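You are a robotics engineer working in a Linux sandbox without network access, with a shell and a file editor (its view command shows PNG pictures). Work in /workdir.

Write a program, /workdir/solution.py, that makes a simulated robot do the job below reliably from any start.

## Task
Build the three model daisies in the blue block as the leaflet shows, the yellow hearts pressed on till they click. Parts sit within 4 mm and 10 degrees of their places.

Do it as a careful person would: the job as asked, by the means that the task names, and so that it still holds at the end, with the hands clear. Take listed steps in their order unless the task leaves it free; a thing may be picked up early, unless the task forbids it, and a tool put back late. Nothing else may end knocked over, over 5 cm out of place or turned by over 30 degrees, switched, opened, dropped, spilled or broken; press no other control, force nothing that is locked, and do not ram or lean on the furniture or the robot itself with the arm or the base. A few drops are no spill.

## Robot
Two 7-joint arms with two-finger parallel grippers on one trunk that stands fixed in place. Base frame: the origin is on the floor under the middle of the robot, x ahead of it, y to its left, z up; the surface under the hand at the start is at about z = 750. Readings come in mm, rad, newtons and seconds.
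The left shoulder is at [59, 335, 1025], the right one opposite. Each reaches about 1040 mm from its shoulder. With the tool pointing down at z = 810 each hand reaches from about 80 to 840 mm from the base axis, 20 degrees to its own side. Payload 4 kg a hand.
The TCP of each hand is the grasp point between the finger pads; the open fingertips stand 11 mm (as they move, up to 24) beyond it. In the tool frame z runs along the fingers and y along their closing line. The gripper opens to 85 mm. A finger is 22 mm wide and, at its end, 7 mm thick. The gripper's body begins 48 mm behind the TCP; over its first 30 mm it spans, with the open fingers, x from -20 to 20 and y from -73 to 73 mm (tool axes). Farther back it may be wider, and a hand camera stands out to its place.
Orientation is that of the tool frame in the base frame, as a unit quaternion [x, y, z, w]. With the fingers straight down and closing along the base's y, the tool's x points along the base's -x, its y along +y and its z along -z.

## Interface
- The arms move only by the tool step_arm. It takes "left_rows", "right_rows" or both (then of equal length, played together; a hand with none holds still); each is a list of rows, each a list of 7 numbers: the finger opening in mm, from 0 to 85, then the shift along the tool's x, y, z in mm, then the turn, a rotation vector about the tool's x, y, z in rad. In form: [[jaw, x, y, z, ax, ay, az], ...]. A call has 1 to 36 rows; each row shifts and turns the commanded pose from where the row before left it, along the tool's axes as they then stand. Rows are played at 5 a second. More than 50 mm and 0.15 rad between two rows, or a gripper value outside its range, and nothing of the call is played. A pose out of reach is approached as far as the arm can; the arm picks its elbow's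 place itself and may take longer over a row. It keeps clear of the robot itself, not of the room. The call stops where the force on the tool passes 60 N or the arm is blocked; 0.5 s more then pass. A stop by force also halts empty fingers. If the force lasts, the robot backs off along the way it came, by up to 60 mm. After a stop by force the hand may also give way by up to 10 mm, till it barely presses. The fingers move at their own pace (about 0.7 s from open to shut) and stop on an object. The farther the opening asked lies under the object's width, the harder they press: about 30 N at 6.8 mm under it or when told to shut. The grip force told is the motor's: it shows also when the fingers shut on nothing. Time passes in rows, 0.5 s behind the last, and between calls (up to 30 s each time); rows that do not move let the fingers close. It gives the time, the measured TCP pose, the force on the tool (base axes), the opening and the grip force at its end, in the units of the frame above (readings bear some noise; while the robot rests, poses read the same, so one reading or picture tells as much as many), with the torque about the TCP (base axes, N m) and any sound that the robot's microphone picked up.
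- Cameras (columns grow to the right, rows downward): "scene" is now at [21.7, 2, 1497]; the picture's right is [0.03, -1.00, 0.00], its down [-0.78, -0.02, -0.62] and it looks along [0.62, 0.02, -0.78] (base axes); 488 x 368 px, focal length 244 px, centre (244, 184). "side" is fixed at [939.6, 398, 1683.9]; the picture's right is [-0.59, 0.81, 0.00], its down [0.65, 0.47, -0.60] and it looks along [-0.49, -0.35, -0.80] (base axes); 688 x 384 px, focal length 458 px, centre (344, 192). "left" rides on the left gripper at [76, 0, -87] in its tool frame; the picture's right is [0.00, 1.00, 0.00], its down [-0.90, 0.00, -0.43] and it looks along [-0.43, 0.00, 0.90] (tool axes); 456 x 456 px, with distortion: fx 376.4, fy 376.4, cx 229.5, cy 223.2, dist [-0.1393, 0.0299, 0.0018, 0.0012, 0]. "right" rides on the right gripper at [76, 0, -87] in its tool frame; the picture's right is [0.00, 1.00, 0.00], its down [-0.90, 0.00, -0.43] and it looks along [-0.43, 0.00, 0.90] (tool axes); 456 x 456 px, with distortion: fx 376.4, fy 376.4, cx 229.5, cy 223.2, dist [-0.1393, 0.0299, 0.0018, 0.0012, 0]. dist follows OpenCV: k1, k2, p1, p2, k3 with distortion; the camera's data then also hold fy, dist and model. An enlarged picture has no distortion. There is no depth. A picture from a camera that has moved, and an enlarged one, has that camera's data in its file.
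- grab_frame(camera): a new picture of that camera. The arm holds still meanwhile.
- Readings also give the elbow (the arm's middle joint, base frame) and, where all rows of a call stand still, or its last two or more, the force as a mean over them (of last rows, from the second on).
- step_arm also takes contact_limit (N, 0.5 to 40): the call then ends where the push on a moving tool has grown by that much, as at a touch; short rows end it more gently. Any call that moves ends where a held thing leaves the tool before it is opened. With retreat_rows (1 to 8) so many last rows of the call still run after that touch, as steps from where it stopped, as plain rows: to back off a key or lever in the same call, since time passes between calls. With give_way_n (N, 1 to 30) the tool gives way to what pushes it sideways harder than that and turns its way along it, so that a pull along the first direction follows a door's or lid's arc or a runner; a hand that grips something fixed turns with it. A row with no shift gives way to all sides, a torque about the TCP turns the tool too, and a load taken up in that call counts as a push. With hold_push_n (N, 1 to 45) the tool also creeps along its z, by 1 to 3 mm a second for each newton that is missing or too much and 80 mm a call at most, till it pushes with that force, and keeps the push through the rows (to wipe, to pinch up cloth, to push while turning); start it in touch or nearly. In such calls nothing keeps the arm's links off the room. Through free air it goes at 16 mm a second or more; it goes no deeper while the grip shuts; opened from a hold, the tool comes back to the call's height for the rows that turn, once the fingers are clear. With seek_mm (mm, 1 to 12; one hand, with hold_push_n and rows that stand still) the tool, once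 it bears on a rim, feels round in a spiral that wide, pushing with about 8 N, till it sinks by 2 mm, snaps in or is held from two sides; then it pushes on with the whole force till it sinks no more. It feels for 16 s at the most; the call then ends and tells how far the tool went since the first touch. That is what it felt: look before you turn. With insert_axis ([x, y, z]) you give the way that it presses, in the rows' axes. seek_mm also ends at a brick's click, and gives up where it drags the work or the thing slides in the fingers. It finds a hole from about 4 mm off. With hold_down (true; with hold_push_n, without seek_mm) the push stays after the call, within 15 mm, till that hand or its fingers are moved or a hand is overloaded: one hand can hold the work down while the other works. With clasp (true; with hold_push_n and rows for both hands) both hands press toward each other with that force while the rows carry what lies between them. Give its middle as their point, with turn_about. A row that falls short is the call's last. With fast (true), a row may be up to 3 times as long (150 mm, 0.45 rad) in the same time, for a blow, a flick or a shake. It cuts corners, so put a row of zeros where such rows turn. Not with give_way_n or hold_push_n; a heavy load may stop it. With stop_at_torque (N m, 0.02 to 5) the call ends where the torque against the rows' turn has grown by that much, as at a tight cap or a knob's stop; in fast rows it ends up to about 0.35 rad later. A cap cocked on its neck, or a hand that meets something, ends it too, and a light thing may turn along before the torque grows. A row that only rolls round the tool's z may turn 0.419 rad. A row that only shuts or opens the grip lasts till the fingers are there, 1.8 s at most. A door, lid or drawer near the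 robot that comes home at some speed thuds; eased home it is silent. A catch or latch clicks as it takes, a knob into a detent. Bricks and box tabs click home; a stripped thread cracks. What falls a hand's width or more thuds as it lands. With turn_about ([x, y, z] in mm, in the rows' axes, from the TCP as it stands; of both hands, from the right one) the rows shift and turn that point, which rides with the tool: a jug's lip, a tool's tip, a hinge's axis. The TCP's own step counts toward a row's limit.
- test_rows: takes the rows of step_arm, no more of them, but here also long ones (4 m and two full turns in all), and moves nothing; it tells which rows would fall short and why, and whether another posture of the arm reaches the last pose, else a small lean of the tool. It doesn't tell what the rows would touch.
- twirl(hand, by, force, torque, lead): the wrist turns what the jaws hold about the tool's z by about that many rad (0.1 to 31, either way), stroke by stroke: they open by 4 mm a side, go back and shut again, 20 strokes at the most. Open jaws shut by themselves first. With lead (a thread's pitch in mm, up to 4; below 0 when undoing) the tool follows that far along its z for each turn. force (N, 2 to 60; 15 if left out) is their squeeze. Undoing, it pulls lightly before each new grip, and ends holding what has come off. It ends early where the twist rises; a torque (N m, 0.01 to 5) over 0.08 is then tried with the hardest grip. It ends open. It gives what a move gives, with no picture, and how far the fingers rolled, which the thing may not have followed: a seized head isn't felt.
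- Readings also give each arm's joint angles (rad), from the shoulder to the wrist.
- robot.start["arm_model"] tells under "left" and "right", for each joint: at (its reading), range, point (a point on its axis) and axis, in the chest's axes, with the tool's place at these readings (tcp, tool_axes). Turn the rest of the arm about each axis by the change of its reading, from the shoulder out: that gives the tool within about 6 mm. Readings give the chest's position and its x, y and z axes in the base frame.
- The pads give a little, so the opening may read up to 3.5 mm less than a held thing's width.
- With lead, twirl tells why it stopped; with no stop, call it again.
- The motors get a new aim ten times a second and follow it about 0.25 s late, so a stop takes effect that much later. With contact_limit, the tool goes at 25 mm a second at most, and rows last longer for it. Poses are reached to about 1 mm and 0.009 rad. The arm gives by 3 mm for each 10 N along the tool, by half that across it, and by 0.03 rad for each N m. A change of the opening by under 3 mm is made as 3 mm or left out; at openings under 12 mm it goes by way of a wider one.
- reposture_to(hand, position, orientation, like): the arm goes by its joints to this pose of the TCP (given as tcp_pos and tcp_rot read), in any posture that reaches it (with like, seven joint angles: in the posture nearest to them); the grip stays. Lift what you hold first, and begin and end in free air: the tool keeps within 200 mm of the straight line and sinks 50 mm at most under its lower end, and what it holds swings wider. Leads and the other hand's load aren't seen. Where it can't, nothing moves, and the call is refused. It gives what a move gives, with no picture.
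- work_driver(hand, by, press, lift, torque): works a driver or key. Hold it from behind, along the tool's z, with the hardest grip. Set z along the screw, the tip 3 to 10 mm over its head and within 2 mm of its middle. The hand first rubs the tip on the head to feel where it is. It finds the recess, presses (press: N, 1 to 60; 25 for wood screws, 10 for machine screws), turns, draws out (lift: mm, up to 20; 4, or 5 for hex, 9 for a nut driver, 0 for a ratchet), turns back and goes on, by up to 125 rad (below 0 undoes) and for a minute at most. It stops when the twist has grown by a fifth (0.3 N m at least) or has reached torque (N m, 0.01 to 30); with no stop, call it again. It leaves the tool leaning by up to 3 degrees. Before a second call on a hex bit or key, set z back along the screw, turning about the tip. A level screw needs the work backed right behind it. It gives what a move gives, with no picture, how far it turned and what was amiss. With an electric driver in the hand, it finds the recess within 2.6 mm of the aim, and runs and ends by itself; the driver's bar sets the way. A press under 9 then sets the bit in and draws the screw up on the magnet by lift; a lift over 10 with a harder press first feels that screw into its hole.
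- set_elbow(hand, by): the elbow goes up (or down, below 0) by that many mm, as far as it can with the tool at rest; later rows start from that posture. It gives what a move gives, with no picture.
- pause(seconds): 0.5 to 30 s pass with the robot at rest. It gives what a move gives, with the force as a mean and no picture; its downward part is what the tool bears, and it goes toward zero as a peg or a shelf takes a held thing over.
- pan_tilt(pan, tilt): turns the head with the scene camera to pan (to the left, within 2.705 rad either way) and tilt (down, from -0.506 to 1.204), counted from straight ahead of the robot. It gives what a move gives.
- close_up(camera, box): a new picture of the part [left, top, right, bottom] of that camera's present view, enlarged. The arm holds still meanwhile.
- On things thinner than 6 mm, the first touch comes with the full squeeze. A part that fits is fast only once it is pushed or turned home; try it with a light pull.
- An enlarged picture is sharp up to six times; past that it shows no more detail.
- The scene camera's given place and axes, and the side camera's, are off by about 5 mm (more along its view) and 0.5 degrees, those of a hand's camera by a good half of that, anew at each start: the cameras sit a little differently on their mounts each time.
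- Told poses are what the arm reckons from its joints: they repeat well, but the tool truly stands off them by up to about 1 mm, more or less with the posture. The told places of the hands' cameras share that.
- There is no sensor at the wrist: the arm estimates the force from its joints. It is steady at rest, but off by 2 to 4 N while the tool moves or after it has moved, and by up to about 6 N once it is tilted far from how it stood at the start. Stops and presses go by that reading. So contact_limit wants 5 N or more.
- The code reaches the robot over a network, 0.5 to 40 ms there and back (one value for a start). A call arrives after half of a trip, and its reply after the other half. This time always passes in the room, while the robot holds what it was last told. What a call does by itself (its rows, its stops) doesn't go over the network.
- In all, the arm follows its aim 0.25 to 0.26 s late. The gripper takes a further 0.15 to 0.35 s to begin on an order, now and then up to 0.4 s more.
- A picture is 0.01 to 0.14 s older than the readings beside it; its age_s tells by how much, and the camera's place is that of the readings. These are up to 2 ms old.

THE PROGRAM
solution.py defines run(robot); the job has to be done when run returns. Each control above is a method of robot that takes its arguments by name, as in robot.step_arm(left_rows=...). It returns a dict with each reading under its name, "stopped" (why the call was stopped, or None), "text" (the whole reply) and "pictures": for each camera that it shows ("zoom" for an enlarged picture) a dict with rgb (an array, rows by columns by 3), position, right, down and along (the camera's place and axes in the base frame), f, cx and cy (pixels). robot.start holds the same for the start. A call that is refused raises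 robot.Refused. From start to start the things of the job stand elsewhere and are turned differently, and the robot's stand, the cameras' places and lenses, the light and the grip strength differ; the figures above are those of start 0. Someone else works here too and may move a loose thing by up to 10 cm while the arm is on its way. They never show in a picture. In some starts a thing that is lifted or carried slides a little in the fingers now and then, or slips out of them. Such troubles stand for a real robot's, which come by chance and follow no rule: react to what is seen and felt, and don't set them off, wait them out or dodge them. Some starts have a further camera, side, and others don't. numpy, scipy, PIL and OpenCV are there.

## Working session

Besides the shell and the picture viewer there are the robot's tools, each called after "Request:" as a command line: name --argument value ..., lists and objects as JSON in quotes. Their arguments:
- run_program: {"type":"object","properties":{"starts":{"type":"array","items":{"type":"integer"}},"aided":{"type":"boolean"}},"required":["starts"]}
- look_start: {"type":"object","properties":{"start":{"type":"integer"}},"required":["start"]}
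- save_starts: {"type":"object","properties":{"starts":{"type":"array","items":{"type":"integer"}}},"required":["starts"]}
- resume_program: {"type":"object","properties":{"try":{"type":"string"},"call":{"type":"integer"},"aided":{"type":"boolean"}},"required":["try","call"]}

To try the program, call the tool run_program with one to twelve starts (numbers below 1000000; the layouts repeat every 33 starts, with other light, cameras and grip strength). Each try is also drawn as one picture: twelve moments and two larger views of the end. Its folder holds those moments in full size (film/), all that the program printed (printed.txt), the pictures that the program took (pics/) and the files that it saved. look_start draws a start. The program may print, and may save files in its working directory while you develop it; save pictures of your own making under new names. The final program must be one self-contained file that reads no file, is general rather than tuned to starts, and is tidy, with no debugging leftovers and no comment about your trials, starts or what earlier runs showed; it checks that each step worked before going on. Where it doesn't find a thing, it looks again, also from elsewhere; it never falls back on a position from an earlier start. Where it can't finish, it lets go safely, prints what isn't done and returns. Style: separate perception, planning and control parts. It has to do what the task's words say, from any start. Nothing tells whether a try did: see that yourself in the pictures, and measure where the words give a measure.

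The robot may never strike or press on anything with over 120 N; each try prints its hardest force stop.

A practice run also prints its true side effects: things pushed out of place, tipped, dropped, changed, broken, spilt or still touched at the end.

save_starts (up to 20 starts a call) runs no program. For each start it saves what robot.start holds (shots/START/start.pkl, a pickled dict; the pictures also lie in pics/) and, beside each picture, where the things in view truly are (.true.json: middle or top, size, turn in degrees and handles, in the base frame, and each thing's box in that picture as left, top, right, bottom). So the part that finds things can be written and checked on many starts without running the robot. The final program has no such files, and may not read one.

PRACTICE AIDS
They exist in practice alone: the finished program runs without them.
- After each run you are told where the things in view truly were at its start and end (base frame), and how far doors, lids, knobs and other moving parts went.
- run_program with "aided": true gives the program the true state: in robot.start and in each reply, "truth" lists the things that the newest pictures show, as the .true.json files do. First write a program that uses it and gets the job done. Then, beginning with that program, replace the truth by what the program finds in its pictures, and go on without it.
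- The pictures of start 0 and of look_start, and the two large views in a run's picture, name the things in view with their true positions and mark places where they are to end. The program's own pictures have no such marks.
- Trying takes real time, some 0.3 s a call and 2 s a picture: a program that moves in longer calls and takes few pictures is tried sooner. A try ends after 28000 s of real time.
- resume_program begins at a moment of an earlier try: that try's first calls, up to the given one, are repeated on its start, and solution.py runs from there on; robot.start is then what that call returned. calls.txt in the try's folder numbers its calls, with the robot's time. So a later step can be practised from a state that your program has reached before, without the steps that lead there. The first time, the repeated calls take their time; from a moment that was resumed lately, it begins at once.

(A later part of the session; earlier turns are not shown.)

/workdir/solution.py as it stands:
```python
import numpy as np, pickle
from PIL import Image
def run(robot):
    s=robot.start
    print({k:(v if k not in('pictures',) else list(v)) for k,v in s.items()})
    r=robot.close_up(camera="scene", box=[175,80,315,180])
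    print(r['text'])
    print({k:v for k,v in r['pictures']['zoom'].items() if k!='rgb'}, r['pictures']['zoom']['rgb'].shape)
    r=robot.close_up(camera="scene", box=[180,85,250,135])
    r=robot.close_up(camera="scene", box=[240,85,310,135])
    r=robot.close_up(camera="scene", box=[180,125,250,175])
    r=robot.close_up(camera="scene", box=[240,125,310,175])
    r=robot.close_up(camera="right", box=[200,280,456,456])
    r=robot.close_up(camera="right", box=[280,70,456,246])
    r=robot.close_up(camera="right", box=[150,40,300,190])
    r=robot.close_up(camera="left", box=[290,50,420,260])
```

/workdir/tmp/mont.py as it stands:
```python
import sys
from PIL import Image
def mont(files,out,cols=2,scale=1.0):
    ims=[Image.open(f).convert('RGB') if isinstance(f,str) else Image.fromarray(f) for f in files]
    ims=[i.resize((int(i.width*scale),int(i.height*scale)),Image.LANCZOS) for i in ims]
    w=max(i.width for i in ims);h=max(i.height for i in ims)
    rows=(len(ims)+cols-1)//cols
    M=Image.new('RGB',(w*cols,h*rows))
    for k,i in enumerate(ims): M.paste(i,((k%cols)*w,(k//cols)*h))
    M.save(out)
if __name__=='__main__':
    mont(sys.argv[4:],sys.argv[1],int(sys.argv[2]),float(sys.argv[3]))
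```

View /workdir/tmp/a.png

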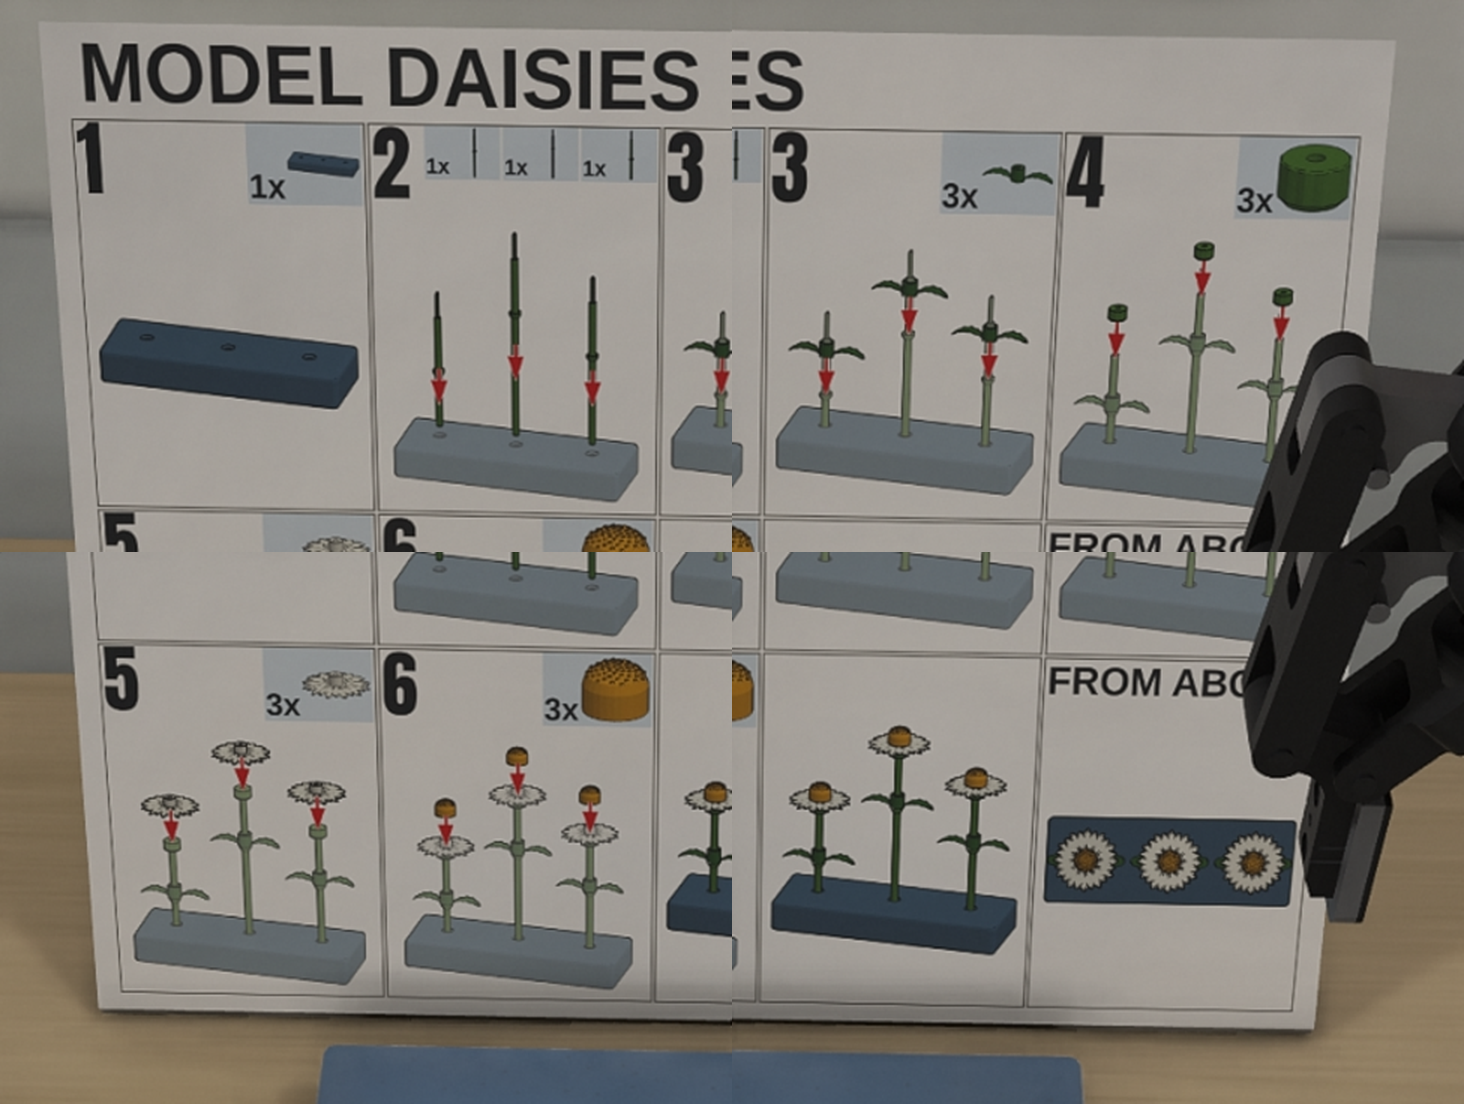

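View /workdir/tmp/b.png

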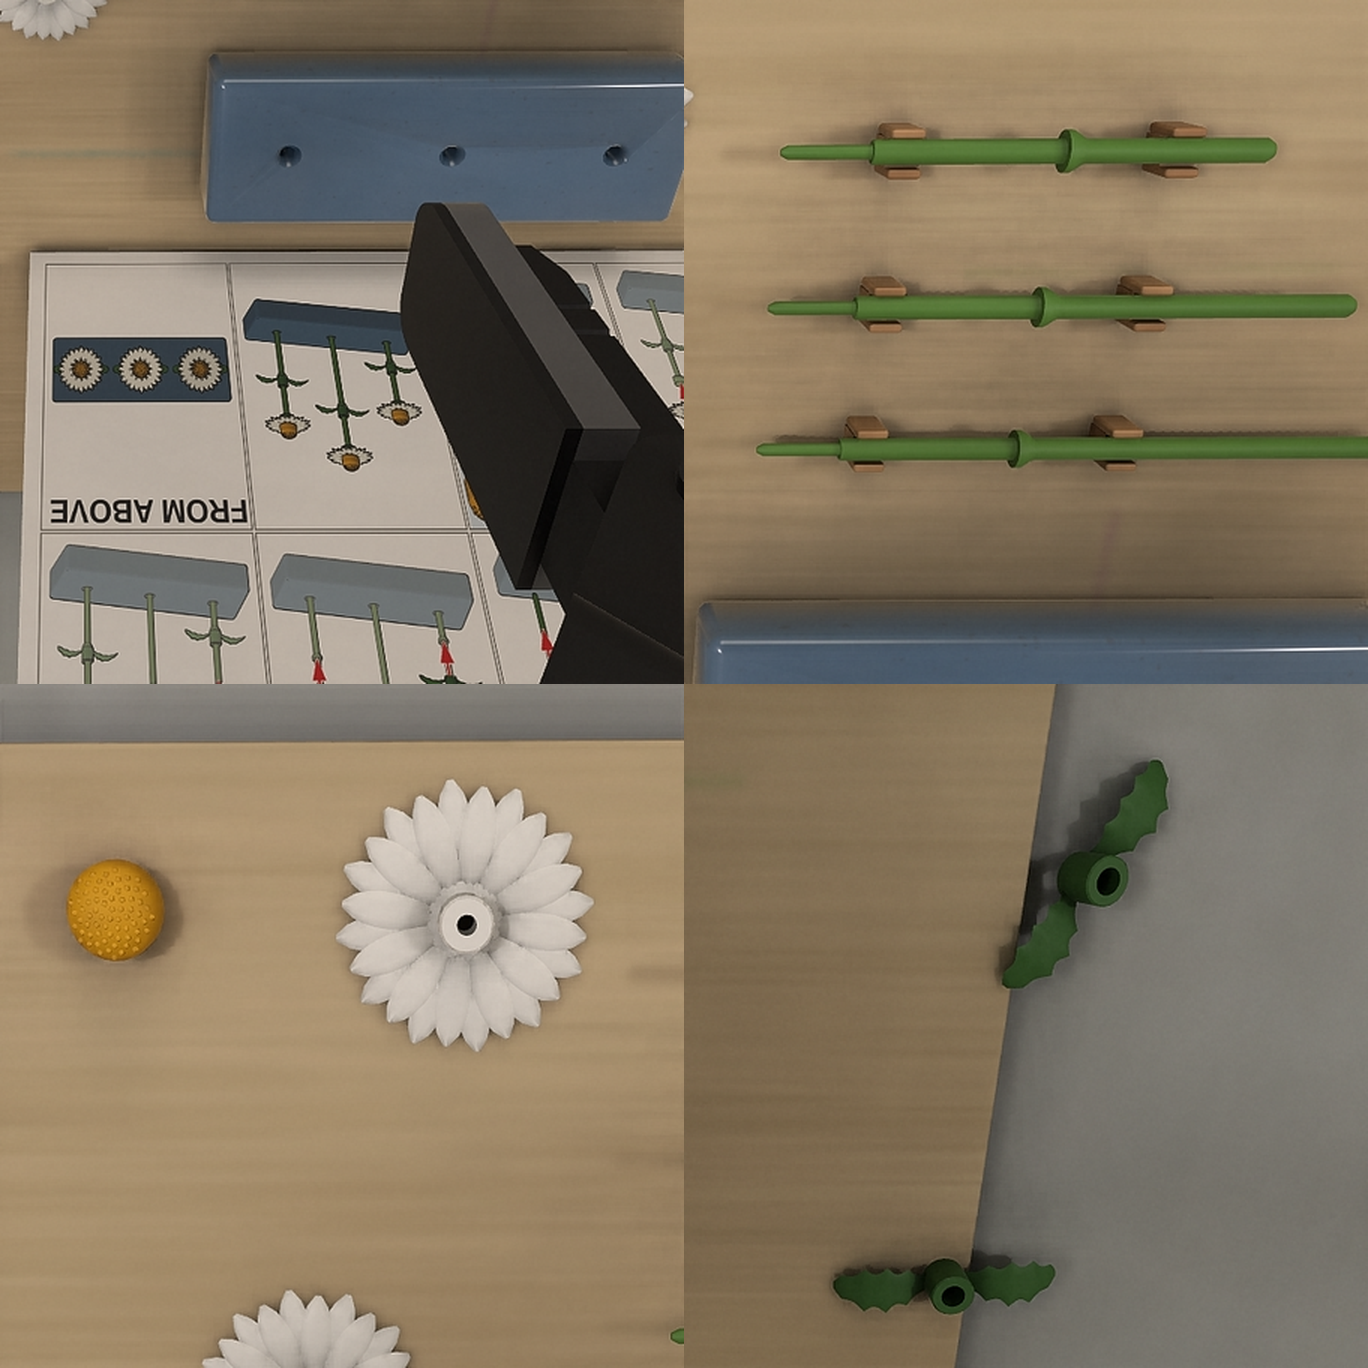

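View /workdir/runs/002_start0/film.png

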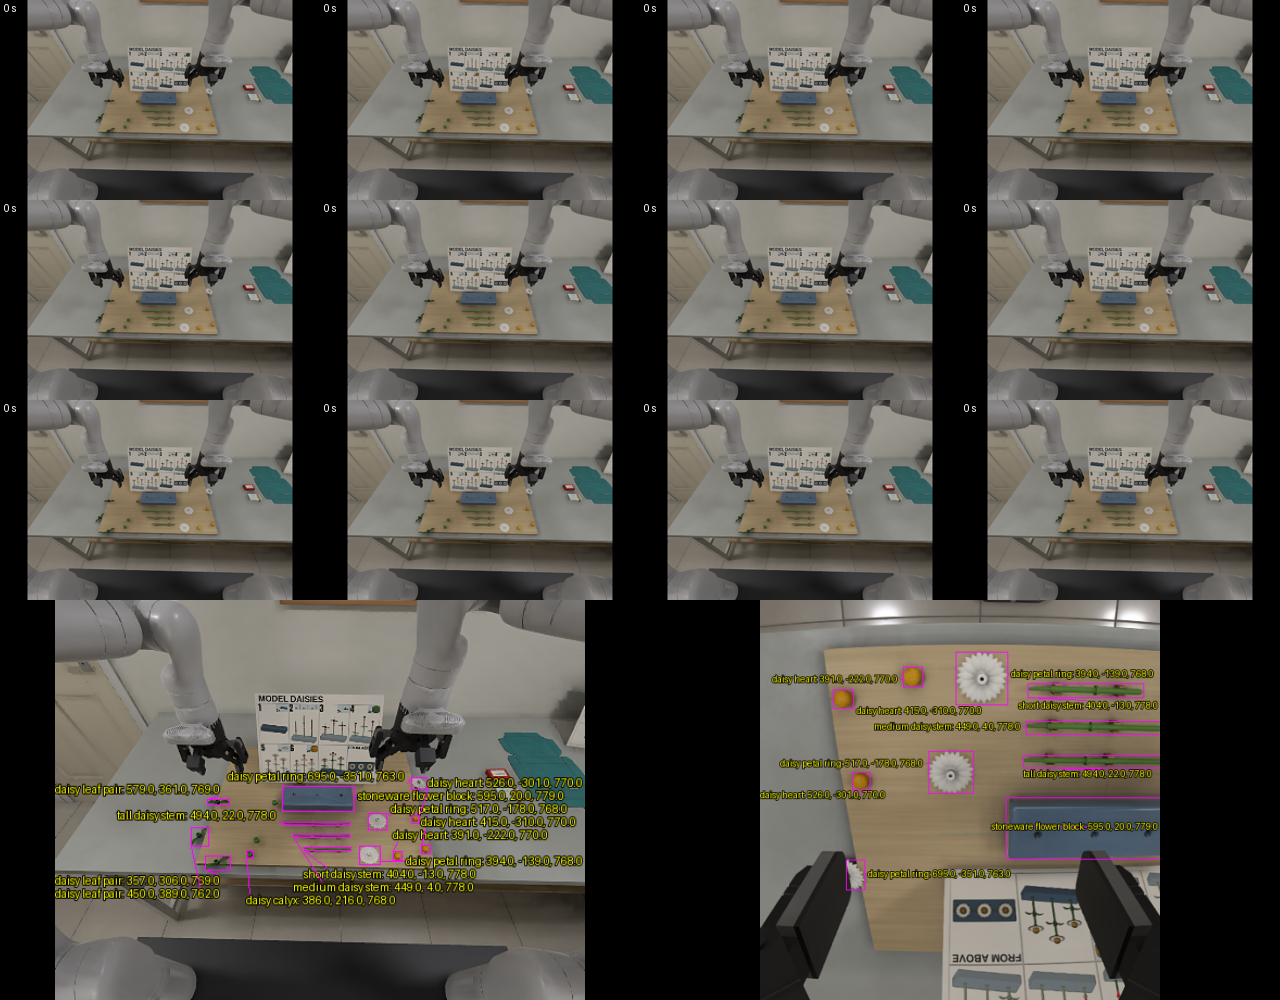

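```bash
cd /workdir; cat > tmp/s.py <<'E'
import pickle,json,glob,sys
sys.path.insert(0,'tmp')
from mont import mont
import numpy as np
ims=[]
for s in range(20):
    d=pickle.load(open(f'shots/{s}/start.pkl','rb'))
    T={}
    for f in glob.glob(f'shots/{s}/pics/*.true.json'):
        for t in json.load(open(f))['things']:
            T[(t['name'],tuple(t['centre']))]=t
    print(s,list(d['pictures']),d['left_tcp_pos'],d['right_tcp_pos'],d['chest position'],d['head pan, tilt'],d['pictures']['scene']['f'],d['pictures']['left']['f'],len(T))
    for k in sorted(T):
        t=T[k]
        if 'stem' in t['name'] or 'block' in t['name']:
            print('   ',t['name'][:9],[int(x) for x in t['centre']],t['yaw'],t['size'][2],end='')
    print()
    print('   ',[(T[k]['name'][6:10],[int(x) for x in T[k]['centre']],T[k]['tilt']) for k in sorted(T) if T[k]['name'].startswith('daisy')])
    ims.append(d['pictures']['scene']['rgb'])
mont(ims[:12],'tmp/a.png',4,1.0)
mont(ims[12:],'tmp/b.png',4,1.0)
E
python3 tmp/s.py
```

```text
0 ['scene', 'right', 'left', 'side'] [480.7, 253.5, 1021.0] [430.5, -161.7, 1092.7] [-0.1, -0.1, 1024.9] [0.026, 0.901] 244.3 376.4 16
    medium da [449, 4, 778] 0.0 176.0    short dai [404, -13, 778] 0.0 141.0    stoneware [595, 20, 779] -90.0 34.0    tall dais [494, 22, 778] 0.0 211.0
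    [('caly', [386, 216, 768], 0), ('caly', [433, 204, 768], 0), ('caly', [580, 167, 768], 0), ('hear', [391, -222, 770], 0), ('hear', [415, -310, 770], 0), ('hear', [526, -301, 770], 0), ('leaf', [357, 306, 769], 0), ('leaf', [450, 389, 762], 16), ('leaf', [579, 361, 769], 0), ('peta', [394, -139, 768], 0), ('peta', [517, -178, 768], 0), ('peta', [695, -351, 763], 14)]
1 ['scene', 'right', 'left', 'side'] [406.1, 215.7, 1112.2] [420.7, -186.2, 1116.5] [0.0, -0.1, 1024.9] [0.112, 0.866] 238.7 376.4 16
    medium da [499, 4, 778] 0.0 176.0    short dai [454, -13, 778] 0.0 141.0    stoneware [645, 20, 779] -90.0 34.0    tall dais [544, 22, 778] 0.0 211.0
    [('caly', [574, 173, 768], 0), ('caly', [591, 233, 768], 0), ('caly', [656, 236, 768], 0), ('hear', [429, -304, 770], 0), ('hear', [478, -304, 770], 0), ('hear', [575, -279, 770], 0), ('leaf', [477, 143, 769], 0), ('leaf', [531, 324, 769], 0), ('leaf', [649, 354, 769], 0), ('peta', [445, -185, 768], 0), ('peta', [560, -165, 768], 0), ('peta', [726, -242, 768], 0)]
2 ['scene', 'right', 'left', 'side'] [449.1, 99.9, 1106.2] [465.7, -281.6, 1014.3] [-0.1, -0.1, 1024.6] [-0.047, 1.108] 249.1 376.4 16
    medium da [299, -46, 778] 0.0 176.0    short dai [254, -63, 778] 0.0 141.0    stoneware [452, -87, 779] 88.0 34.0    tall dais [344, -28, 778] 0.0 211.0
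    [('caly', [262, 72, 768], 0), ('caly', [310, 103, 768], 0), ('caly', [351, 150, 768], 0), ('hear', [192, -361, 758], 0), ('hear', [298, -249, 770], 0), ('hear', [331, -316, 770], 0), ('leaf', [226, 212, 769], 0), ('leaf', [436, 296, 769], 0), ('leaf', [457, 173, 769], 0), ('peta', [214, -251, 768], 0), ('peta', [269, -379, 768], 0), ('peta', [473, -299, 768], 0)]
3 ['scene', 'right', 'left', 'side'] [413.9, 200.2, 1097.7] [446.7, -109.4, 1061.0] [0.0, 0.1, 1024.8] [0.26, 1.101] 220.2 376.4 16
    medium da [449, 54, 778] 0.0 176.0    short dai [404, 36, 778] 0.0 141.0    stoneware [589, 55, 779] -105.0 34.0    tall dais [494, 72, 778] 0.0 211.0
    [('caly', [451, 263, 768], 0), ('caly', [638, 362, 768], 0), ('caly', [639, 238, 768], 0), ('hear', [371, -262, 770], 0), ('hear', [565, -161, 770], 0), ('hear', [573, -260, 770], 0), ('leaf', [366, 343, 769], 0), ('leaf', [473, 441, 763], 13), ('leaf', [522, 224, 769], 0), ('peta', [467, -90, 768], 0), ('peta', [498, -260, 768], 0), ('peta', [647, -235, 768], 0)]
4 ['scene', 'right', 'left', 'side'] [446.1, 110.9, 1057.1] [455.9, -294.4, 1030.4] [-0.0, 0.2, 1024.8] [-0.204, 1.063] 203.4 376.4 16
    medium da [399, -96, 778] 0.0 176.0    short dai [354, -113, 778] 0.0 141.0    stoneware [545, -80, 779] -90.0 34.0    tall dais [444, -78, 778] 0.0 211.0
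    [('caly', [329, 262, 768], 0), ('caly', [421, 281, 755], 0), ('caly', [543, 243, 768], 0), ('hear', [306, -216, 770], 0), ('hear', [379, -467, 758], 180), ('hear', [402, -297, 770], 0), ('leaf', [326, 29, 769], 0), ('leaf', [427, 103, 769], 0), ('leaf', [586, 135, 769], 0), ('peta', [376, -356, 768], 0), ('peta', [463, -437, 766], 20), ('peta', [609, -347, 768], 0)]
5 ['scene', 'right', 'left', 'side'] [490.6, 232.4, 1061.6] [443.6, -121.4, 1118.9] [-0.0, -0.2, 1024.9] [0.093, 0.993] 196.4 376.4 16
    medium da [449, 4, 778] 0.0 176.0    short dai [404, -14, 778] 0.0 141.0    stoneware [595, 20, 779] -90.0 34.0    tall dais [494, 22, 778] 0.0 211.0
    [('caly', [344, 347, 755], 0), ('caly', [513, 203, 768], 0), ('caly', [522, 322, 768], 0), ('hear', [390, -254, 770], 0), ('hear', [444, -317, 770], 0), ('hear', [568, -232, 770], 0), ('leaf', [434, 166, 769], 0), ('leaf', [449, 302, 769], 0), ('leaf', [626, 248, 769], 0), ('peta', [383, -188, 768], 0), ('peta', [525, -340, 765], 18), ('peta', [605, -165, 768], 0)]
6 ['scene', 'right', 'left', 'side'] [458.5, 292.1, 1034.9] [446.1, -113.5, 1049.4] [0.1, 0.1, 1024.8] [0.124, 1.122] 222.7 376.4 16
    medium da [349, 54, 778] 0.0 176.0    short dai [304, 37, 778] 0.0 141.0    stoneware [495, 70, 779] -90.0 34.0    tall dais [394, 72, 778] 0.0 211.0
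    [('caly', [386, 388, 768], 0), ('caly', [416, 490, 755], 0), ('caly', [447, 359, 768], 0), ('hear', [280, -324, 760], 90), ('hear', [289, -173, 770], 0), ('hear', [468, -270, 770], 0), ('leaf', [283, 277, 769], 0), ('leaf', [300, 171, 769], 0), ('leaf', [524, 372, 769], 0), ('peta', [390, -193, 768], 0), ('peta', [410, -115, 768], 0), ('peta', [528, -201, 768], 0)]
7 ['scene', 'right', 'left', 'side'] [459.2, 290.8, 1096.5] [429.5, -165.2, 1063.9] [0.1, 0.1, 1024.9] [0.044, 1.201] 186.5 376.4 16
    medium da [349, 4, 778] 0.0 176.0    short dai [304, -13, 778] 0.0 141.0    stoneware [485, 59, 779] -80.0 34.0    tall dais [394, 22, 778] 0.0 211.0
    [('caly', [300, 264, 768], 0), ('caly', [322, 443, 755], 0), ('caly', [519, 356, 768], 0), ('hear', [359, -236, 770], 0), ('hear', [432, -126, 770], 0), ('hear', [457, -192, 770], 0), ('leaf', [340, 151, 769], 0), ('leaf', [424, 404, 762], 10), ('leaf', [512, 232, 769], 0), ('peta', [263, -283, 768], 0), ('peta', [266, -153, 768], 0), ('peta', [562, -295, 768], 0)]
8 ['scene', 'right', 'left', 'side'] [508.9, 192.1, 1020.3] [519.2, -161.4, 1034.5] [0.1, -0.0, 1024.9] [-0.014, 1.011] 249.3 376.4 16
    medium da [349, 4, 778] 0.0 176.0    short dai [304, -13, 778] 0.0 141.0    stoneware [495, 20, 779] -90.0 34.0    tall dais [394, 22, 778] 0.0 211.0
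    [('caly', [341, 138, 768], 0), ('caly', [447, 205, 768], 0), ('caly', [549, 339, 768], 0), ('hear', [360, -312, 770], 0), ('hear', [435, -316, 770], 0), ('hear', [466, -273, 770], 0), ('leaf', [263, 248, 769], 0), ('leaf', [420, 346, 769], 0), ('leaf', [523, 275, 769], 0), ('peta', [292, -143, 768], 0), ('peta', [410, -165, 768], 0), ('peta', [519, -184, 768], 0)]
9 ['scene', 'right', 'left', 'side'] [541.0, 56.9, 1100.0] [445.8, -380.5, 1111.9] [-0.1, -0.0, 1024.9] [-0.136, 1.147] 212.4 376.4 16
    medium da [349, -96, 778] 0.0 176.0    short dai [304, -114, 778] 0.0 141.0    stoneware [495, -80, 779] -90.0 34.0    tall dais [394, -78, 778] 0.0 211.0
    [('caly', [238, 51, 758], 90), ('caly', [375, 67, 768], 0), ('caly', [580, 164, 768], 0), ('hear', [420, -305, 770], 0), ('hear', [435, -372, 770], 0), ('hear', [468, -321, 770], 0), ('leaf', [439, 158, 769], 0), ('leaf', [443, 258, 769], 0), ('leaf', [502, 166, 769], 0), ('peta', [290, -257, 768], 0), ('peta', [388, -235, 768], 0), ('peta', [499, -408, 768], 0)]
10 ['scene', 'right', 'left', 'side'] [432.4, 158.5, 1059.6] [477.3, -259.4, 1055.4] [-0.1, -0.0, 1024.9] [0.0, 0.983] 211.1 376.4 16
    medium da [449, -46, 778] 0.0 176.0    short dai [404, -63, 778] 0.0 141.0    stoneware [595, -30, 779] -90.0 34.0    tall dais [494, -28, 778] 0.0 211.0
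    [('caly', [373, 215, 768], 0), ('caly', [391, 139, 768], 0), ('caly', [520, 130, 768], 0), ('hear', [433, -285, 770], 0), ('hear', [448, -378, 770], 0), ('hear', [564, -340, 770], 0), ('leaf', [384, 289, 769], 0), ('leaf', [568, 346, 763], 12), ('leaf', [572, 283, 769], 0), ('peta', [380, -192, 768], 0), ('peta', [519, -224, 768], 0), ('peta', [666, -304, 768], 0)]
11 ['scene', 'right', 'left', 'side'] [518.1, 448.8, 1059.2] [375.6, -30.0, 1112.6] [0.0, -0.0, 1024.7] [0.113, 1.065] 246.0 376.4 16
    medium da [349, 104, 778] 0.0 176.0    short dai [304, 87, 778] 0.0 141.0    stoneware [488, 107, 779] 79.0 34.0    tall dais [394, 122, 778] 0.0 211.0
    [('caly', [284, 296, 768], 0), ('caly', [521, 285, 768], 0), ('caly', [603, 484, 755], 0), ('hear', [257, -175, 770], 0), ('hear', [365, -151, 770], 0), ('hear', [424, -110, 770], 0), ('leaf', [273, 434, 769], 0), ('leaf', [329, 313, 769], 0), ('leaf', [351, 430, 769], 0), ('peta', [263, -48, 768], 0), ('peta', [394, -209, 768], 0), ('peta', [491, -243, 765], 17)]
12 ['scene', 'right', 'left', 'side'] [417.8, 192.7, 1085.9] [480.2, -253.8, 1050.1] [0.0, -0.1, 1024.8] [-0.337, 1.023] 210.2 376.4 16
    medium da [299, 4, 778] 0.0 176.0    short dai [254, -13, 778] 0.0 141.0    stoneware [445, 20, 779] -90.0 34.0    tall dais [344, 22, 778] 0.0 211.0
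    [('caly', [229, 203, 768], 0), ('caly', [383, 266, 768], 0), ('caly', [451, 166, 768], 0), ('hear', [215, -165, 770], 0), ('hear', [252, -111, 770], 0), ('hear', [295, -195, 770], 0), ('leaf', [259, 141, 769], 0), ('leaf', [287, 225, 769], 0), ('leaf', [328, 208, 769], 0), ('peta', [215, -292, 768], 0), ('peta', [306, -332, 768], 24), ('peta', [455, -165, 768], 0)]
13 ['scene', 'right', 'left', 'side'] [479.3, 256.4, 1029.4] [425.5, -175.2, 1090.4] [-0.2, -0.1, 1024.8] [0.019, 1.077] 212.7 376.4 16
    medium da [399, 54, 778] 0.0 176.0    short dai [354, 37, 778] 0.0 141.0    stoneware [545, 70, 779] -90.0 34.0    tall dais [444, 72, 778] 0.0 211.0
    [('caly', [321, 246, 768], 0), ('caly', [330, 300, 768], 0), ('caly', [438, 208, 768], 0), ('hear', [339, -251, 770], 0), ('hear', [340, -204, 770], 0), ('hear', [475, -313, 758], 180), ('leaf', [367, 411, 769], 0), ('leaf', [375, 172, 769], 0), ('leaf', [411, 294, 769], 0), ('peta', [330, -139, 768], 0), ('peta', [424, -90, 768], 0), ('peta', [591, -261, 768], 0)]
14 ['scene', 'right', 'left', 'side'] [508.4, 191.8, 1018.3] [430.3, -161.9, 1057.6] [-0.0, -0.0, 1024.8] [-0.07, 0.794] 238.2 376.4 16
    medium da [499, 4, 778] 0.0 176.0    short dai [454, -13, 778] 0.0 141.0    stoneware [645, 20, 779] -90.0 34.0    tall dais [544, 22, 778] 0.0 211.0
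    [('caly', [458, 236, 768], 0), ('caly', [501, 211, 768], 0), ('caly', [718, 255, 768], 0), ('hear', [406, -138, 770], 0), ('hear', [460, -279, 770], 0), ('hear', [540, -321, 770], 0), ('leaf', [420, 128, 769], 0), ('leaf', [439, 359, 769], 0), ('leaf', [584, 291, 769], 0), ('peta', [524, -154, 768], 0), ('peta', [618, -314, 768], 0), ('peta', [666, -157, 768], 0)]
15 ['scene', 'right', 'left', 'side'] [498.1, 217.2, 1056.3] [420.1, -186.1, 1100.3] [-0.2, -0.1, 1024.9] [-0.002, 0.997] 202.9 376.4 16
    medium da [449, 4, 778] 0.0 176.0    short dai [404, -13, 778] 0.0 141.0    stoneware [595, 20, 779] -90.0 34.0    tall dais [494, 22, 778] 0.0 211.0
    [('caly', [375, 126, 768], 0), ('caly', [420, 111, 768], 0), ('caly', [604, 281, 768], 0), ('hear', [365, -112, 770], 0), ('hear', [476, -219, 770], 0), ('hear', [510, -123, 770], 0), ('leaf', [372, 273, 769], 0), ('leaf', [386, 383, 764], 15), ('leaf', [595, 400, 757], 0), ('peta', [397, -339, 766], 19), ('peta', [501, -337, 766], 21), ('peta', [659, -294, 768], 0)]
16 ['scene', 'right', 'left', 'side'] [518.9, 161.0, 1013.3] [464.4, -282.2, 1059.3] [0.0, 0.1, 1024.7] [-0.054, 0.918] 253.4 376.4 16
    medium da [399, -96, 778] 0.0 176.0    short dai [354, -113, 778] 0.0 141.0    stoneware [545, -80, 779] -90.0 34.0    tall dais [444, -78, 778] 0.0 211.0
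    [('caly', [360, 307, 755], 0), ('caly', [448, 265, 768], 0), ('caly', [514, 154, 768], 0), ('hear', [355, -215, 770], 0), ('hear', [384, -403, 770], 0), ('hear', [498, -364, 770], 0), ('leaf', [314, 233, 769], 0), ('leaf', [316, 41, 769], 0), ('leaf', [571, 258, 769], 0), ('peta', [362, -291, 768], 0), ('peta', [460, -265, 768], 0), ('peta', [595, -381, 768], 0)]
17 ['scene', 'right', 'left', 'side'] [515.2, 535.5, 1041.6] [376.3, -4.1, 1072.4] [-0.0, 0.1, 1024.7] [0.098, 0.984] 204.7 376.4 16
    medium da [449, 104, 778] 0.0 176.0    short dai [404, 87, 778] 0.0 141.0    stoneware [600, 101, 779] 93.0 34.0    tall dais [494, 122, 778] 0.0 211.0
    [('caly', [364, 388, 768], 0), ('caly', [376, 210, 768], 0), ('caly', [637, 455, 768], 0), ('hear', [343, -20, 758], 0), ('hear', [343, 22, 758], 0), ('hear', [472, -9, 770], 0), ('leaf', [414, 307, 769], 0), ('leaf', [509, 406, 769], 0), ('leaf', [529, 483, 757], 0), ('peta', [387, -90, 768], 0), ('peta', [491, -228, 768], 0), ('peta', [679, -140, 768], 0)]
18 ['scene', 'right', 'left', 'side'] [490.5, 391.0, 1026.7] [373.9, -42.0, 1051.9] [0.1, -0.1, 1024.8] [0.061, 1.033] 189.1 376.4 16
    medium da [399, 54, 778] 0.0 176.0    short dai [354, 37, 778] 0.0 141.0    stoneware [530, 61, 779] -83.0 34.0    tall dais [444, 72, 778] 0.0 211.0
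    [('caly', [322, 356, 768], 0), ('caly', [413, 212, 768], 0), ('caly', [592, 214, 768], 0), ('hear', [289, 0, 760], 90), ('hear', [319, -240, 770], 0), ('hear', [450, -275, 770], 0), ('leaf', [311, 227, 769], 0), ('leaf', [549, 348, 769], 0), ('leaf', [567, 443, 757], 0), ('peta', [327, -128, 768], 0), ('peta', [460, -128, 768], 0), ('peta', [560, -151, 768], 0)]
19 ['scene', 'right', 'left', 'side'] [441.7, 127.6, 1087.8] [403.8, -219.7, 1120.0] [0.2, 0.1, 1024.7] [-0.136, 0.951] 202.5 376.4 16
    medium da [499, -46, 778] 0.0 176.0    short dai [454, -63, 778] 0.0 141.0    stoneware [645, -30, 779] -90.0 34.0    tall dais [544, -28, 778] 0.0 211.0
    [('caly', [445, 84, 768], 0), ('caly', [497, 143, 768], 0), ('caly', [584, 113, 768], 0), ('hear', [445, -406, 761], 108), ('hear', [453, -327, 770], 0), ('hear', [624, -365, 770], 0), ('leaf', [426, 255, 769], 0), ('leaf', [556, 318, 769], 0), ('leaf', [651, 297, 769], 0), ('peta', [448, -196, 768], 0), ('peta', [560, -215, 768], 0), ('peta', [655, -215, 768], 0)]
```

View /workdir/tmp/a.png

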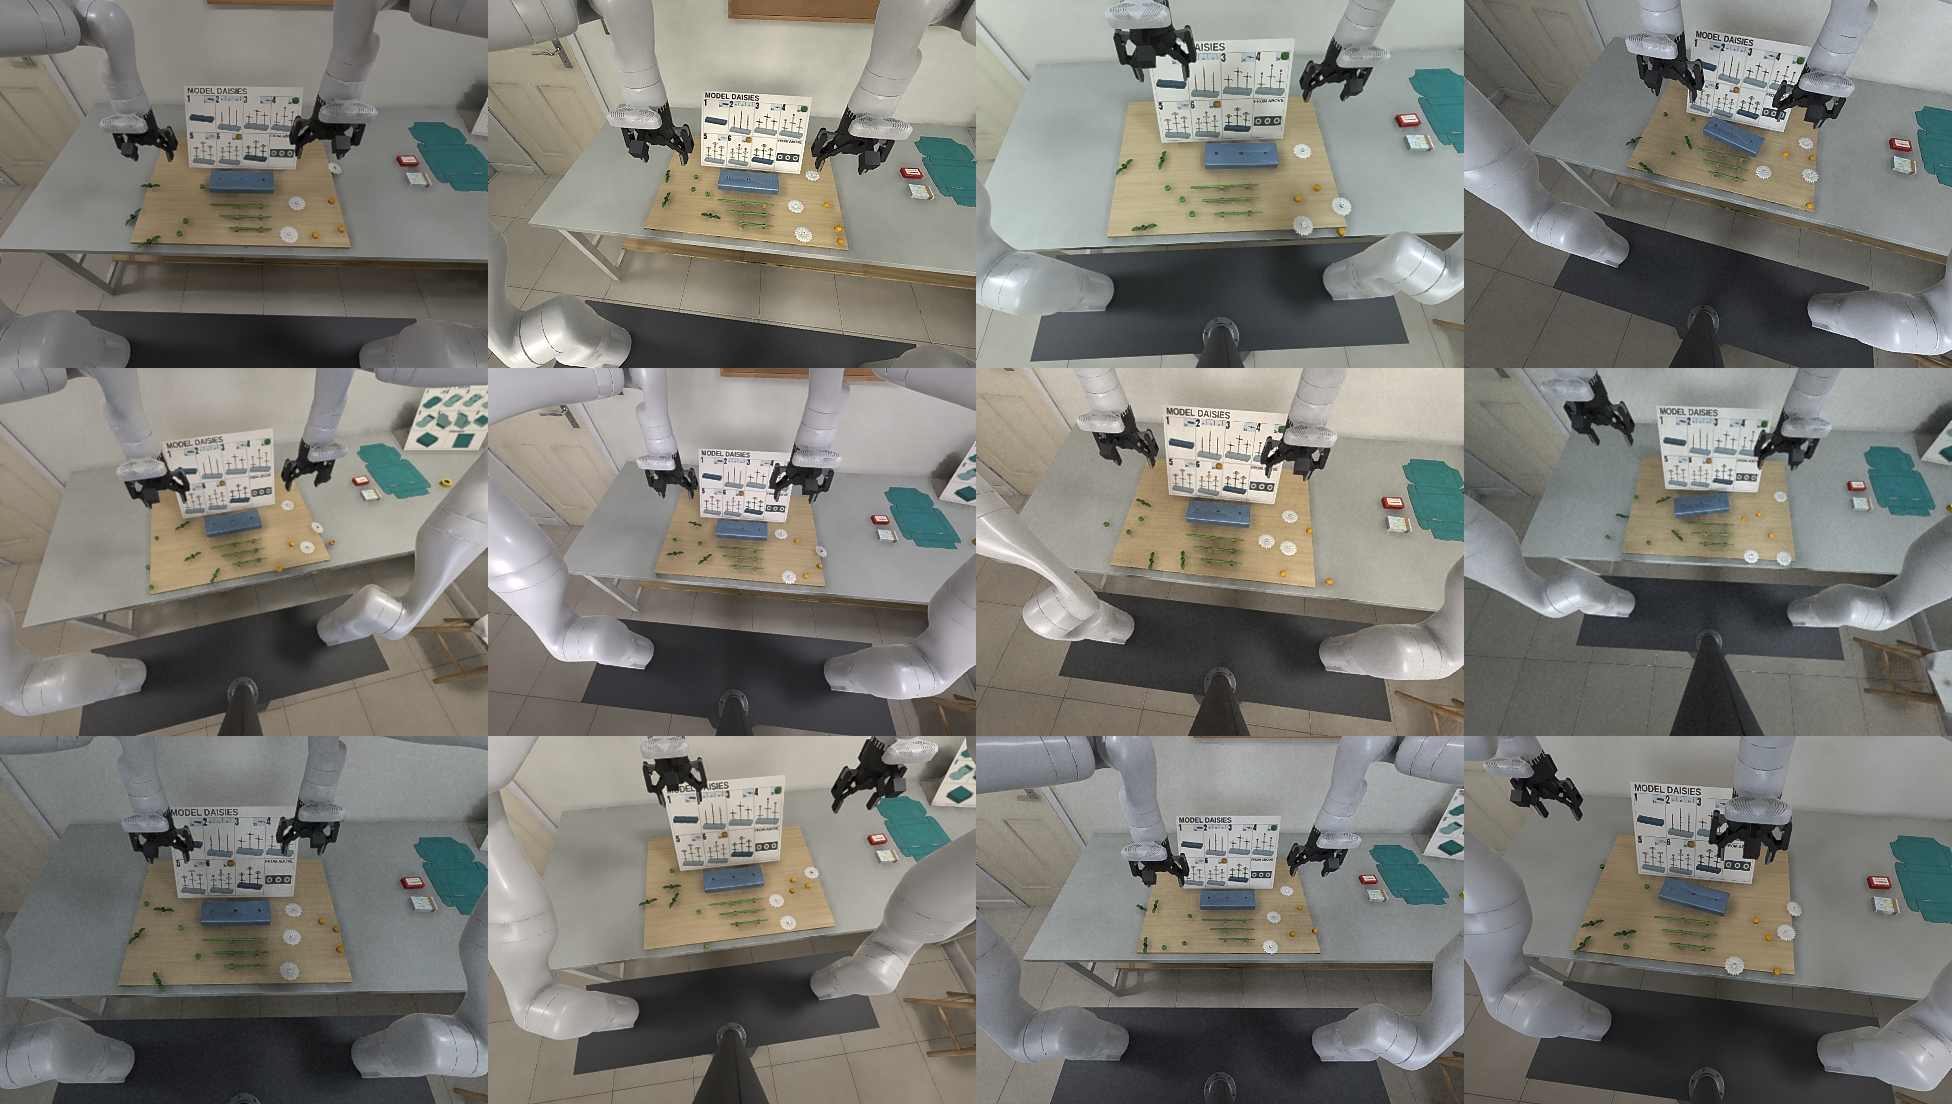

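```bash
cd /workdir; cat > tmp/base.py <<'E'
import numpy as np, pickle, os, time
from scipy.spatial.transform import Rotation as Rot
np.set_printoptions(precision=2,suppress=True,linewidth=200)
def orient(yaw,tilt=0.):
    # yaw: heading of the camera's look; tilt>0: camera on top
    return (Rot.from_euler('z',yaw,degrees=True)*Rot.from_quat([0,1,0,0])*Rot.from_euler('y',-tilt,degrees=True)).as_matrix()
class Arm:
    def __init__(s,robot,hand):
        s.robot=robot;s.hand=hand;s.r=robot.start;s.jaw=85
    def pose(s):
        return np.array(s.r[s.hand+'_tcp_pos']),Rot.from_quat(s.r[s.hand+'_tcp_rot']).as_matrix()
    def rows(s,p,R,step=45,ang=.14,jaw=None):
        p0,R0=s.pose()
        w=Rot.from_matrix(R0.T@R).as_rotvec()
        n=max(1,int(np.ceil(max(np.linalg.norm(p-p0)/step,np.linalg.norm(w)/ang))))
        rows=[];Rc=R0
        for i in range(n):
            rows.append([float(s.jaw),*map(float,Rc.T@(p-p0)/n),*map(float,w/n)])
            Rc=Rc@Rot.from_rotvec(w/n).as_matrix()
        return rows
    def step(s,rows,**k):
        s.r=s.robot.step_arm(**{s.hand+'_rows':rows},**k);return s.r
    def move(s,p,R=None,jaw=None,step=45,quiet=False,**k):
        if jaw is not None:s.jaw=jaw
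        p=np.array(p,float)
        if R is None:R=s.pose()[1]
        rows=s.rows(p,R,step)
        for i in range(0,len(rows),36): s.step(rows[i:i+36],**k)
        p1,R1=s.pose()
        if not quiet: print(s.hand,'move',p,'err',p1-p,np.degrees(Rot.from_matrix(R1@R.T).as_rotvec()),'F',s.r[s.hand+'_force'],'w',s.r[s.hand+'_width'],s.r['stopped'],'q',s.r[s.hand+'_joint angles'],'t',s.r['clock'],list(s.r['pictures']) if 'pictures' in s.r else None)
    def grip(s,jaw):
        s.jaw=jaw;s.step([[jaw,0,0,0,0,0,0]]*2);print(s.hand,'grip',jaw,s.r[s.hand+'_width'],s.r[s.hand+'_gripper_force'],s.r[s.hand+'_force'])
    def zoom(s,P,half):
        p,R=s.pose()
        c=R.T@(np.array(P)-p)-[76,0,-87]
        a=np.array([-.43,0,.903]);d=np.array([-.903,0,-.43])
        u=229.5+376.4*c[1]/(c@a);v=223.2+376.4*(c@d)/(c@a);h=max(38,376.4*half/(c@a))
        r=s.robot.close_up(camera=s.hand,box=[int(max(0,u-h)),int(max(0,v-h)),int(min(456,u+h)),int(min(456,v+h))])
        return r['pictures']['zoom']
    def look(s,P,yaw,elev,dist,half=None):
        # camera axis through P; elev: angle of the look under the horizontal
        R=orient(yaw,elev-64.5)
        a=R@np.array([-.43,0,.903])
        s.move(np.array(P)-a*dist-R@np.array([76,0,-87]),R)
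        if half: return s.zoom(P,half)
E
cat tmp/base.py > solution.py; cat >> solution.py <<'E'
def run(robot):
    print(os.getcwd(), os.path.exists('/workdir/tmp/base.py'), os.cpu_count())
    print(orient(0,30))
    L=Arm(robot,'left');R=Arm(robot,'right')
    t=time.time()
    R.move([430,-200,1000]);print(R.r['text'],time.time()-t)
    R.move([430,-200,1000])
    R.step([[85,0,0,0,0,0,0]]);print(R.pose()[0])
    for i in range(4):
        R.step([[85,0.3,0,0,0,0,0]]);print(R.pose()[0])
    print(robot.test_rows(right_rows=[[85,0,0,0,0,0,-1.5]])['text'])
    print(robot.test_rows(right_rows=[[85,0,0,0,0,0,1.5]]))
    R.look([394,-139,768],0,65,190,40)
    R.look([394,-139,768],0,90,190,40)
    R.look([391,-222,770],0,90,190,15)
    R.look([391,-222,770],0,40,190,15)
    R.look([394,-139,768],0,40,190,40)
    R.zoom([394,-139,768],15)
    R.look([404,-13,778],0,90,190,75)
    R.zoom([404,-65,778],20)
    R.zoom([404,-10,778],20)
    R.zoom([404,45,778],20)
    R.look([595,-56,796],0,90,220,20)
    R.move([400,-250,1050],orient(0))
    L.look([386,216,768],0,90,190,15)
    L.look([386,216,768],0,40,190,15)
    L.look([357,306,768],33,90,190,45)
    L.look([357,306,768],33,40,190,45)
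    L.zoom([357,306,768],15)
    L.grip(0)
    robot.grab_frame(camera='left')
    L.grip(20)
    robot.grab_frame(camera='left')
    print(time.time()-t)
E
```

```text
(no output)
```

Request:
run_program --starts '[0]'

```text
start 0: the program ran to its end; ended at 38 s after 41 calls; force stops 0; side effects: none; picture: runs/003_start0/film.png
truly, at the start (base frame, mm): stoneware flower block middle [595.0, 20.0, 779.0], turned -90.0 degrees; short daisy stem middle [404.0, -13.0, 778.0], turned 0.0 degrees; daisy leaf pair middle [357.0, 306.0, 769.0], turned 123.0 degrees; daisy calyx middle [580.0, 167.0, 768.0], turned 132.0 degrees; daisy petal ring middle [394.0, -139.0, 768.0], turned 37.0 degrees; tall daisy stem middle [494.0, 22.0, 778.0], turned 0.0 degrees; daisy leaf pair middle [579.0, 361.0, 769.0], turned 94.0 degrees; daisy calyx middle [433.0, 204.0, 768.0], turned -144.0 degrees; daisy petal ring middle [517.0, -178.0, 768.0], turned -140.0 degrees; medium daisy stem middle [449.0, 4.0, 778.0], turned 0.0 degrees; daisy leaf pair middle [450.0, 389.0, 762.0], turned -33.0 degrees; daisy calyx middle [386.0, 216.0, 768.0], turned 109.0 degrees; daisy petal ring middle [695.0, -351.0, 763.0], turned 79.0 degrees; daisy heart middle [391.0, -222.0, 770.0], turned 10.0 degrees; daisy heart middle [415.0, -310.0, 770.0], turned -95.0 degrees; daisy heart middle [526.0, -301.0, 770.0], turned -57.0 degrees
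truly, at the end (base frame, mm): stoneware flower block middle [595.0, 20.0, 779.0], turned -90.0 degrees; short daisy stem middle [404.0, -13.0, 778.0], turned 0.0 degrees; daisy leaf pair middle [357.0, 306.0, 769.0], turned 123.0 degrees; daisy calyx middle [580.0, 167.0, 768.0], turned 132.0 degrees; daisy petal ring middle [394.0, -139.0, 768.0], turned 37.0 degrees; tall daisy stem middle [494.0, 22.0, 778.0], turned 0.0 degrees; daisy leaf pair middle [579.0, 361.0, 769.0], turned 94.0 degrees; daisy calyx middle [433.0, 204.0, 768.0], turned -144.0 degrees; daisy petal ring middle [517.0, -178.0, 768.0], turned -140.0 degrees; medium daisy stem middle [449.0, 4.0, 778.0], turned 0.0 degrees; daisy leaf pair middle [450.0, 389.0, 762.0], turned -33.0 degrees; daisy calyx middle [386.0, 216.0, 768.0], turned 109.0 degrees; daisy petal ring middle [695.0, -351.0, 763.0], turned 79.0 degrees; daisy heart middle [391.0, -222.0, 770.0], turned 10.0 degrees; daisy heart middle [415.0, -310.0, 770.0], turned -95.0 degrees; daisy heart middle [526.0, -301.0, 770.0], turned -57.0 degrees
1  0.2 -0.2] [0. 0. 0.] F [-0.3, -0.6, 1.1] w 85.3 None q [-0.216, 0.332, -0.735, 1.709, 0.237, 1.192, 2.564] t 2.4 []
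[ 429.9 -199.8  999.7]
[ 429.9 -199.8  999.7]
[ 428.8 -199.9  999.7]
[ 428.9 -199.9  999.8]
[ 428.8 -199.9  999.7]
every row is in reach
{'stopped': None, 'text': 'every row is in reach', 'every row is in reach': '', 'pictures': {}}
right move [ 387.56 -139.    852.52] err [-0.56 -0.5   0.18] [-0.11  0.27 -0.  ] F [-0.2, 1.3, 0.7] w 85.3 None q [0.077, 0.527, -0.623, 2.002, 0.45, 0.749, 2.171] t 7.4 []
right move [ 352.45 -139.    841.88] err [0.55 0.5  0.32] [ 0.16 -0.04 -0.2 ] F [2.2, 1.4, 0.1] w 85.3 None q [0.965, 0.356, 0.119, 2.457, 1.473, 0.291, 0.853] t 9.5 []
right move [ 349.45 -222.    843.88] err [ 2.55 32.1   0.12] [-0.11  0.21 -0.03] F [1.4, 2.9, 0.3] w 85.3 None q [-0.192, 0.922, -1.503, 2.529, 1.567, 1.311, 0.785] t 13.7 []
right move [ 420.88 -222.    849.32] err [-0.08  0.    0.28] [-0.02  0.21 -0.11] F [0.7, -1.1, -0.2] w 85.3 None q [-0.431, 1.302, -1.515, 1.592, 0.908, 1.689, 1.984] t 15.8 []
right move [ 423.88 -139.    847.32] err [ 0.02  1.   -0.62] [-0.22 -0.15  0.05] F [1.7, -0.6, -0.1] w 85.3 None q [-0.234, 1.312, -1.497, 1.491, 0.906, 1.662, 1.892] t 16.8 []
right move [362.45 -13.   851.88] err [ 0.35 -0.9   1.02] [ 0.14 -0.38 -0.09] F [1.0, 0.5, 1.1] w 85.3 None q [0.291, 0.934, -1.288, 2.087, 1.471, 1.34, 0.841] t 18.9 []
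right move [530.14 -56.   888.78] err [-0.64  0.8  -0.18] [ 0.   -0.04  0.  ] F [0.7, 1.9, 0.7] w 85.3 None q [-0.04, 0.981, -1.326, 1.798, 1.484, 1.285, 1.408] t 21.1 []
right move [ 400. -250. 1050.] err [ 2.1 -1.  -0.2] [0.11 0.34 0.34] F [-0.5, 2.2, 0.5] w 85.3 None q [-0.7, 0.84, -1.881, 1.696, 0.794, 1.714, 1.972] t 23.9 []
left move [344.45 216.   841.88] err [11.05  3.2  14.92] [0.   2.18 0.  ] F [-1.4, -0.6, -1.3] w 85.3 None q [-0.147, 0.354, -0.878, 2.531, 1.525, 0.513, 1.061] t 27.8 []
left move [415.88 216.   847.32] err [ 0.52  0.   -0.02] [-0.34 -0.13  0.07] F [0.4, 0.8, 1.5] w 85.3 None q [-0.344, 0.995, -1.066, 1.613, 0.59, 1.389, 2.281] t 30.1 []
left move [322.15 283.37 841.88] err [ 8.75 -6.27  1.32] [-1.07  4.69 -2.83] F [-0.2, 0.2, -1.5] w 85.3 None q [0.07, 0.337, -0.607, 2.529, 1.246, 0.567, 0.826] t 32.6 []
left move [382.06 322.28 847.32] err [ 0.54 -0.58  0.08] [-0.33 -0.18 -0.24] F [0.5, 0.2, 2.0] w 85.3 None q [-0.78, 0.887, -1.047, 1.84, 0.482, 1.175, 2.105] t 34.8 []
left grip 0 0.0 24.3 [1.6, 0.4, 1.7]
left grip 20 20.0 0.0 [1.8, 0.3, 1.8]
31.524378776550293
```

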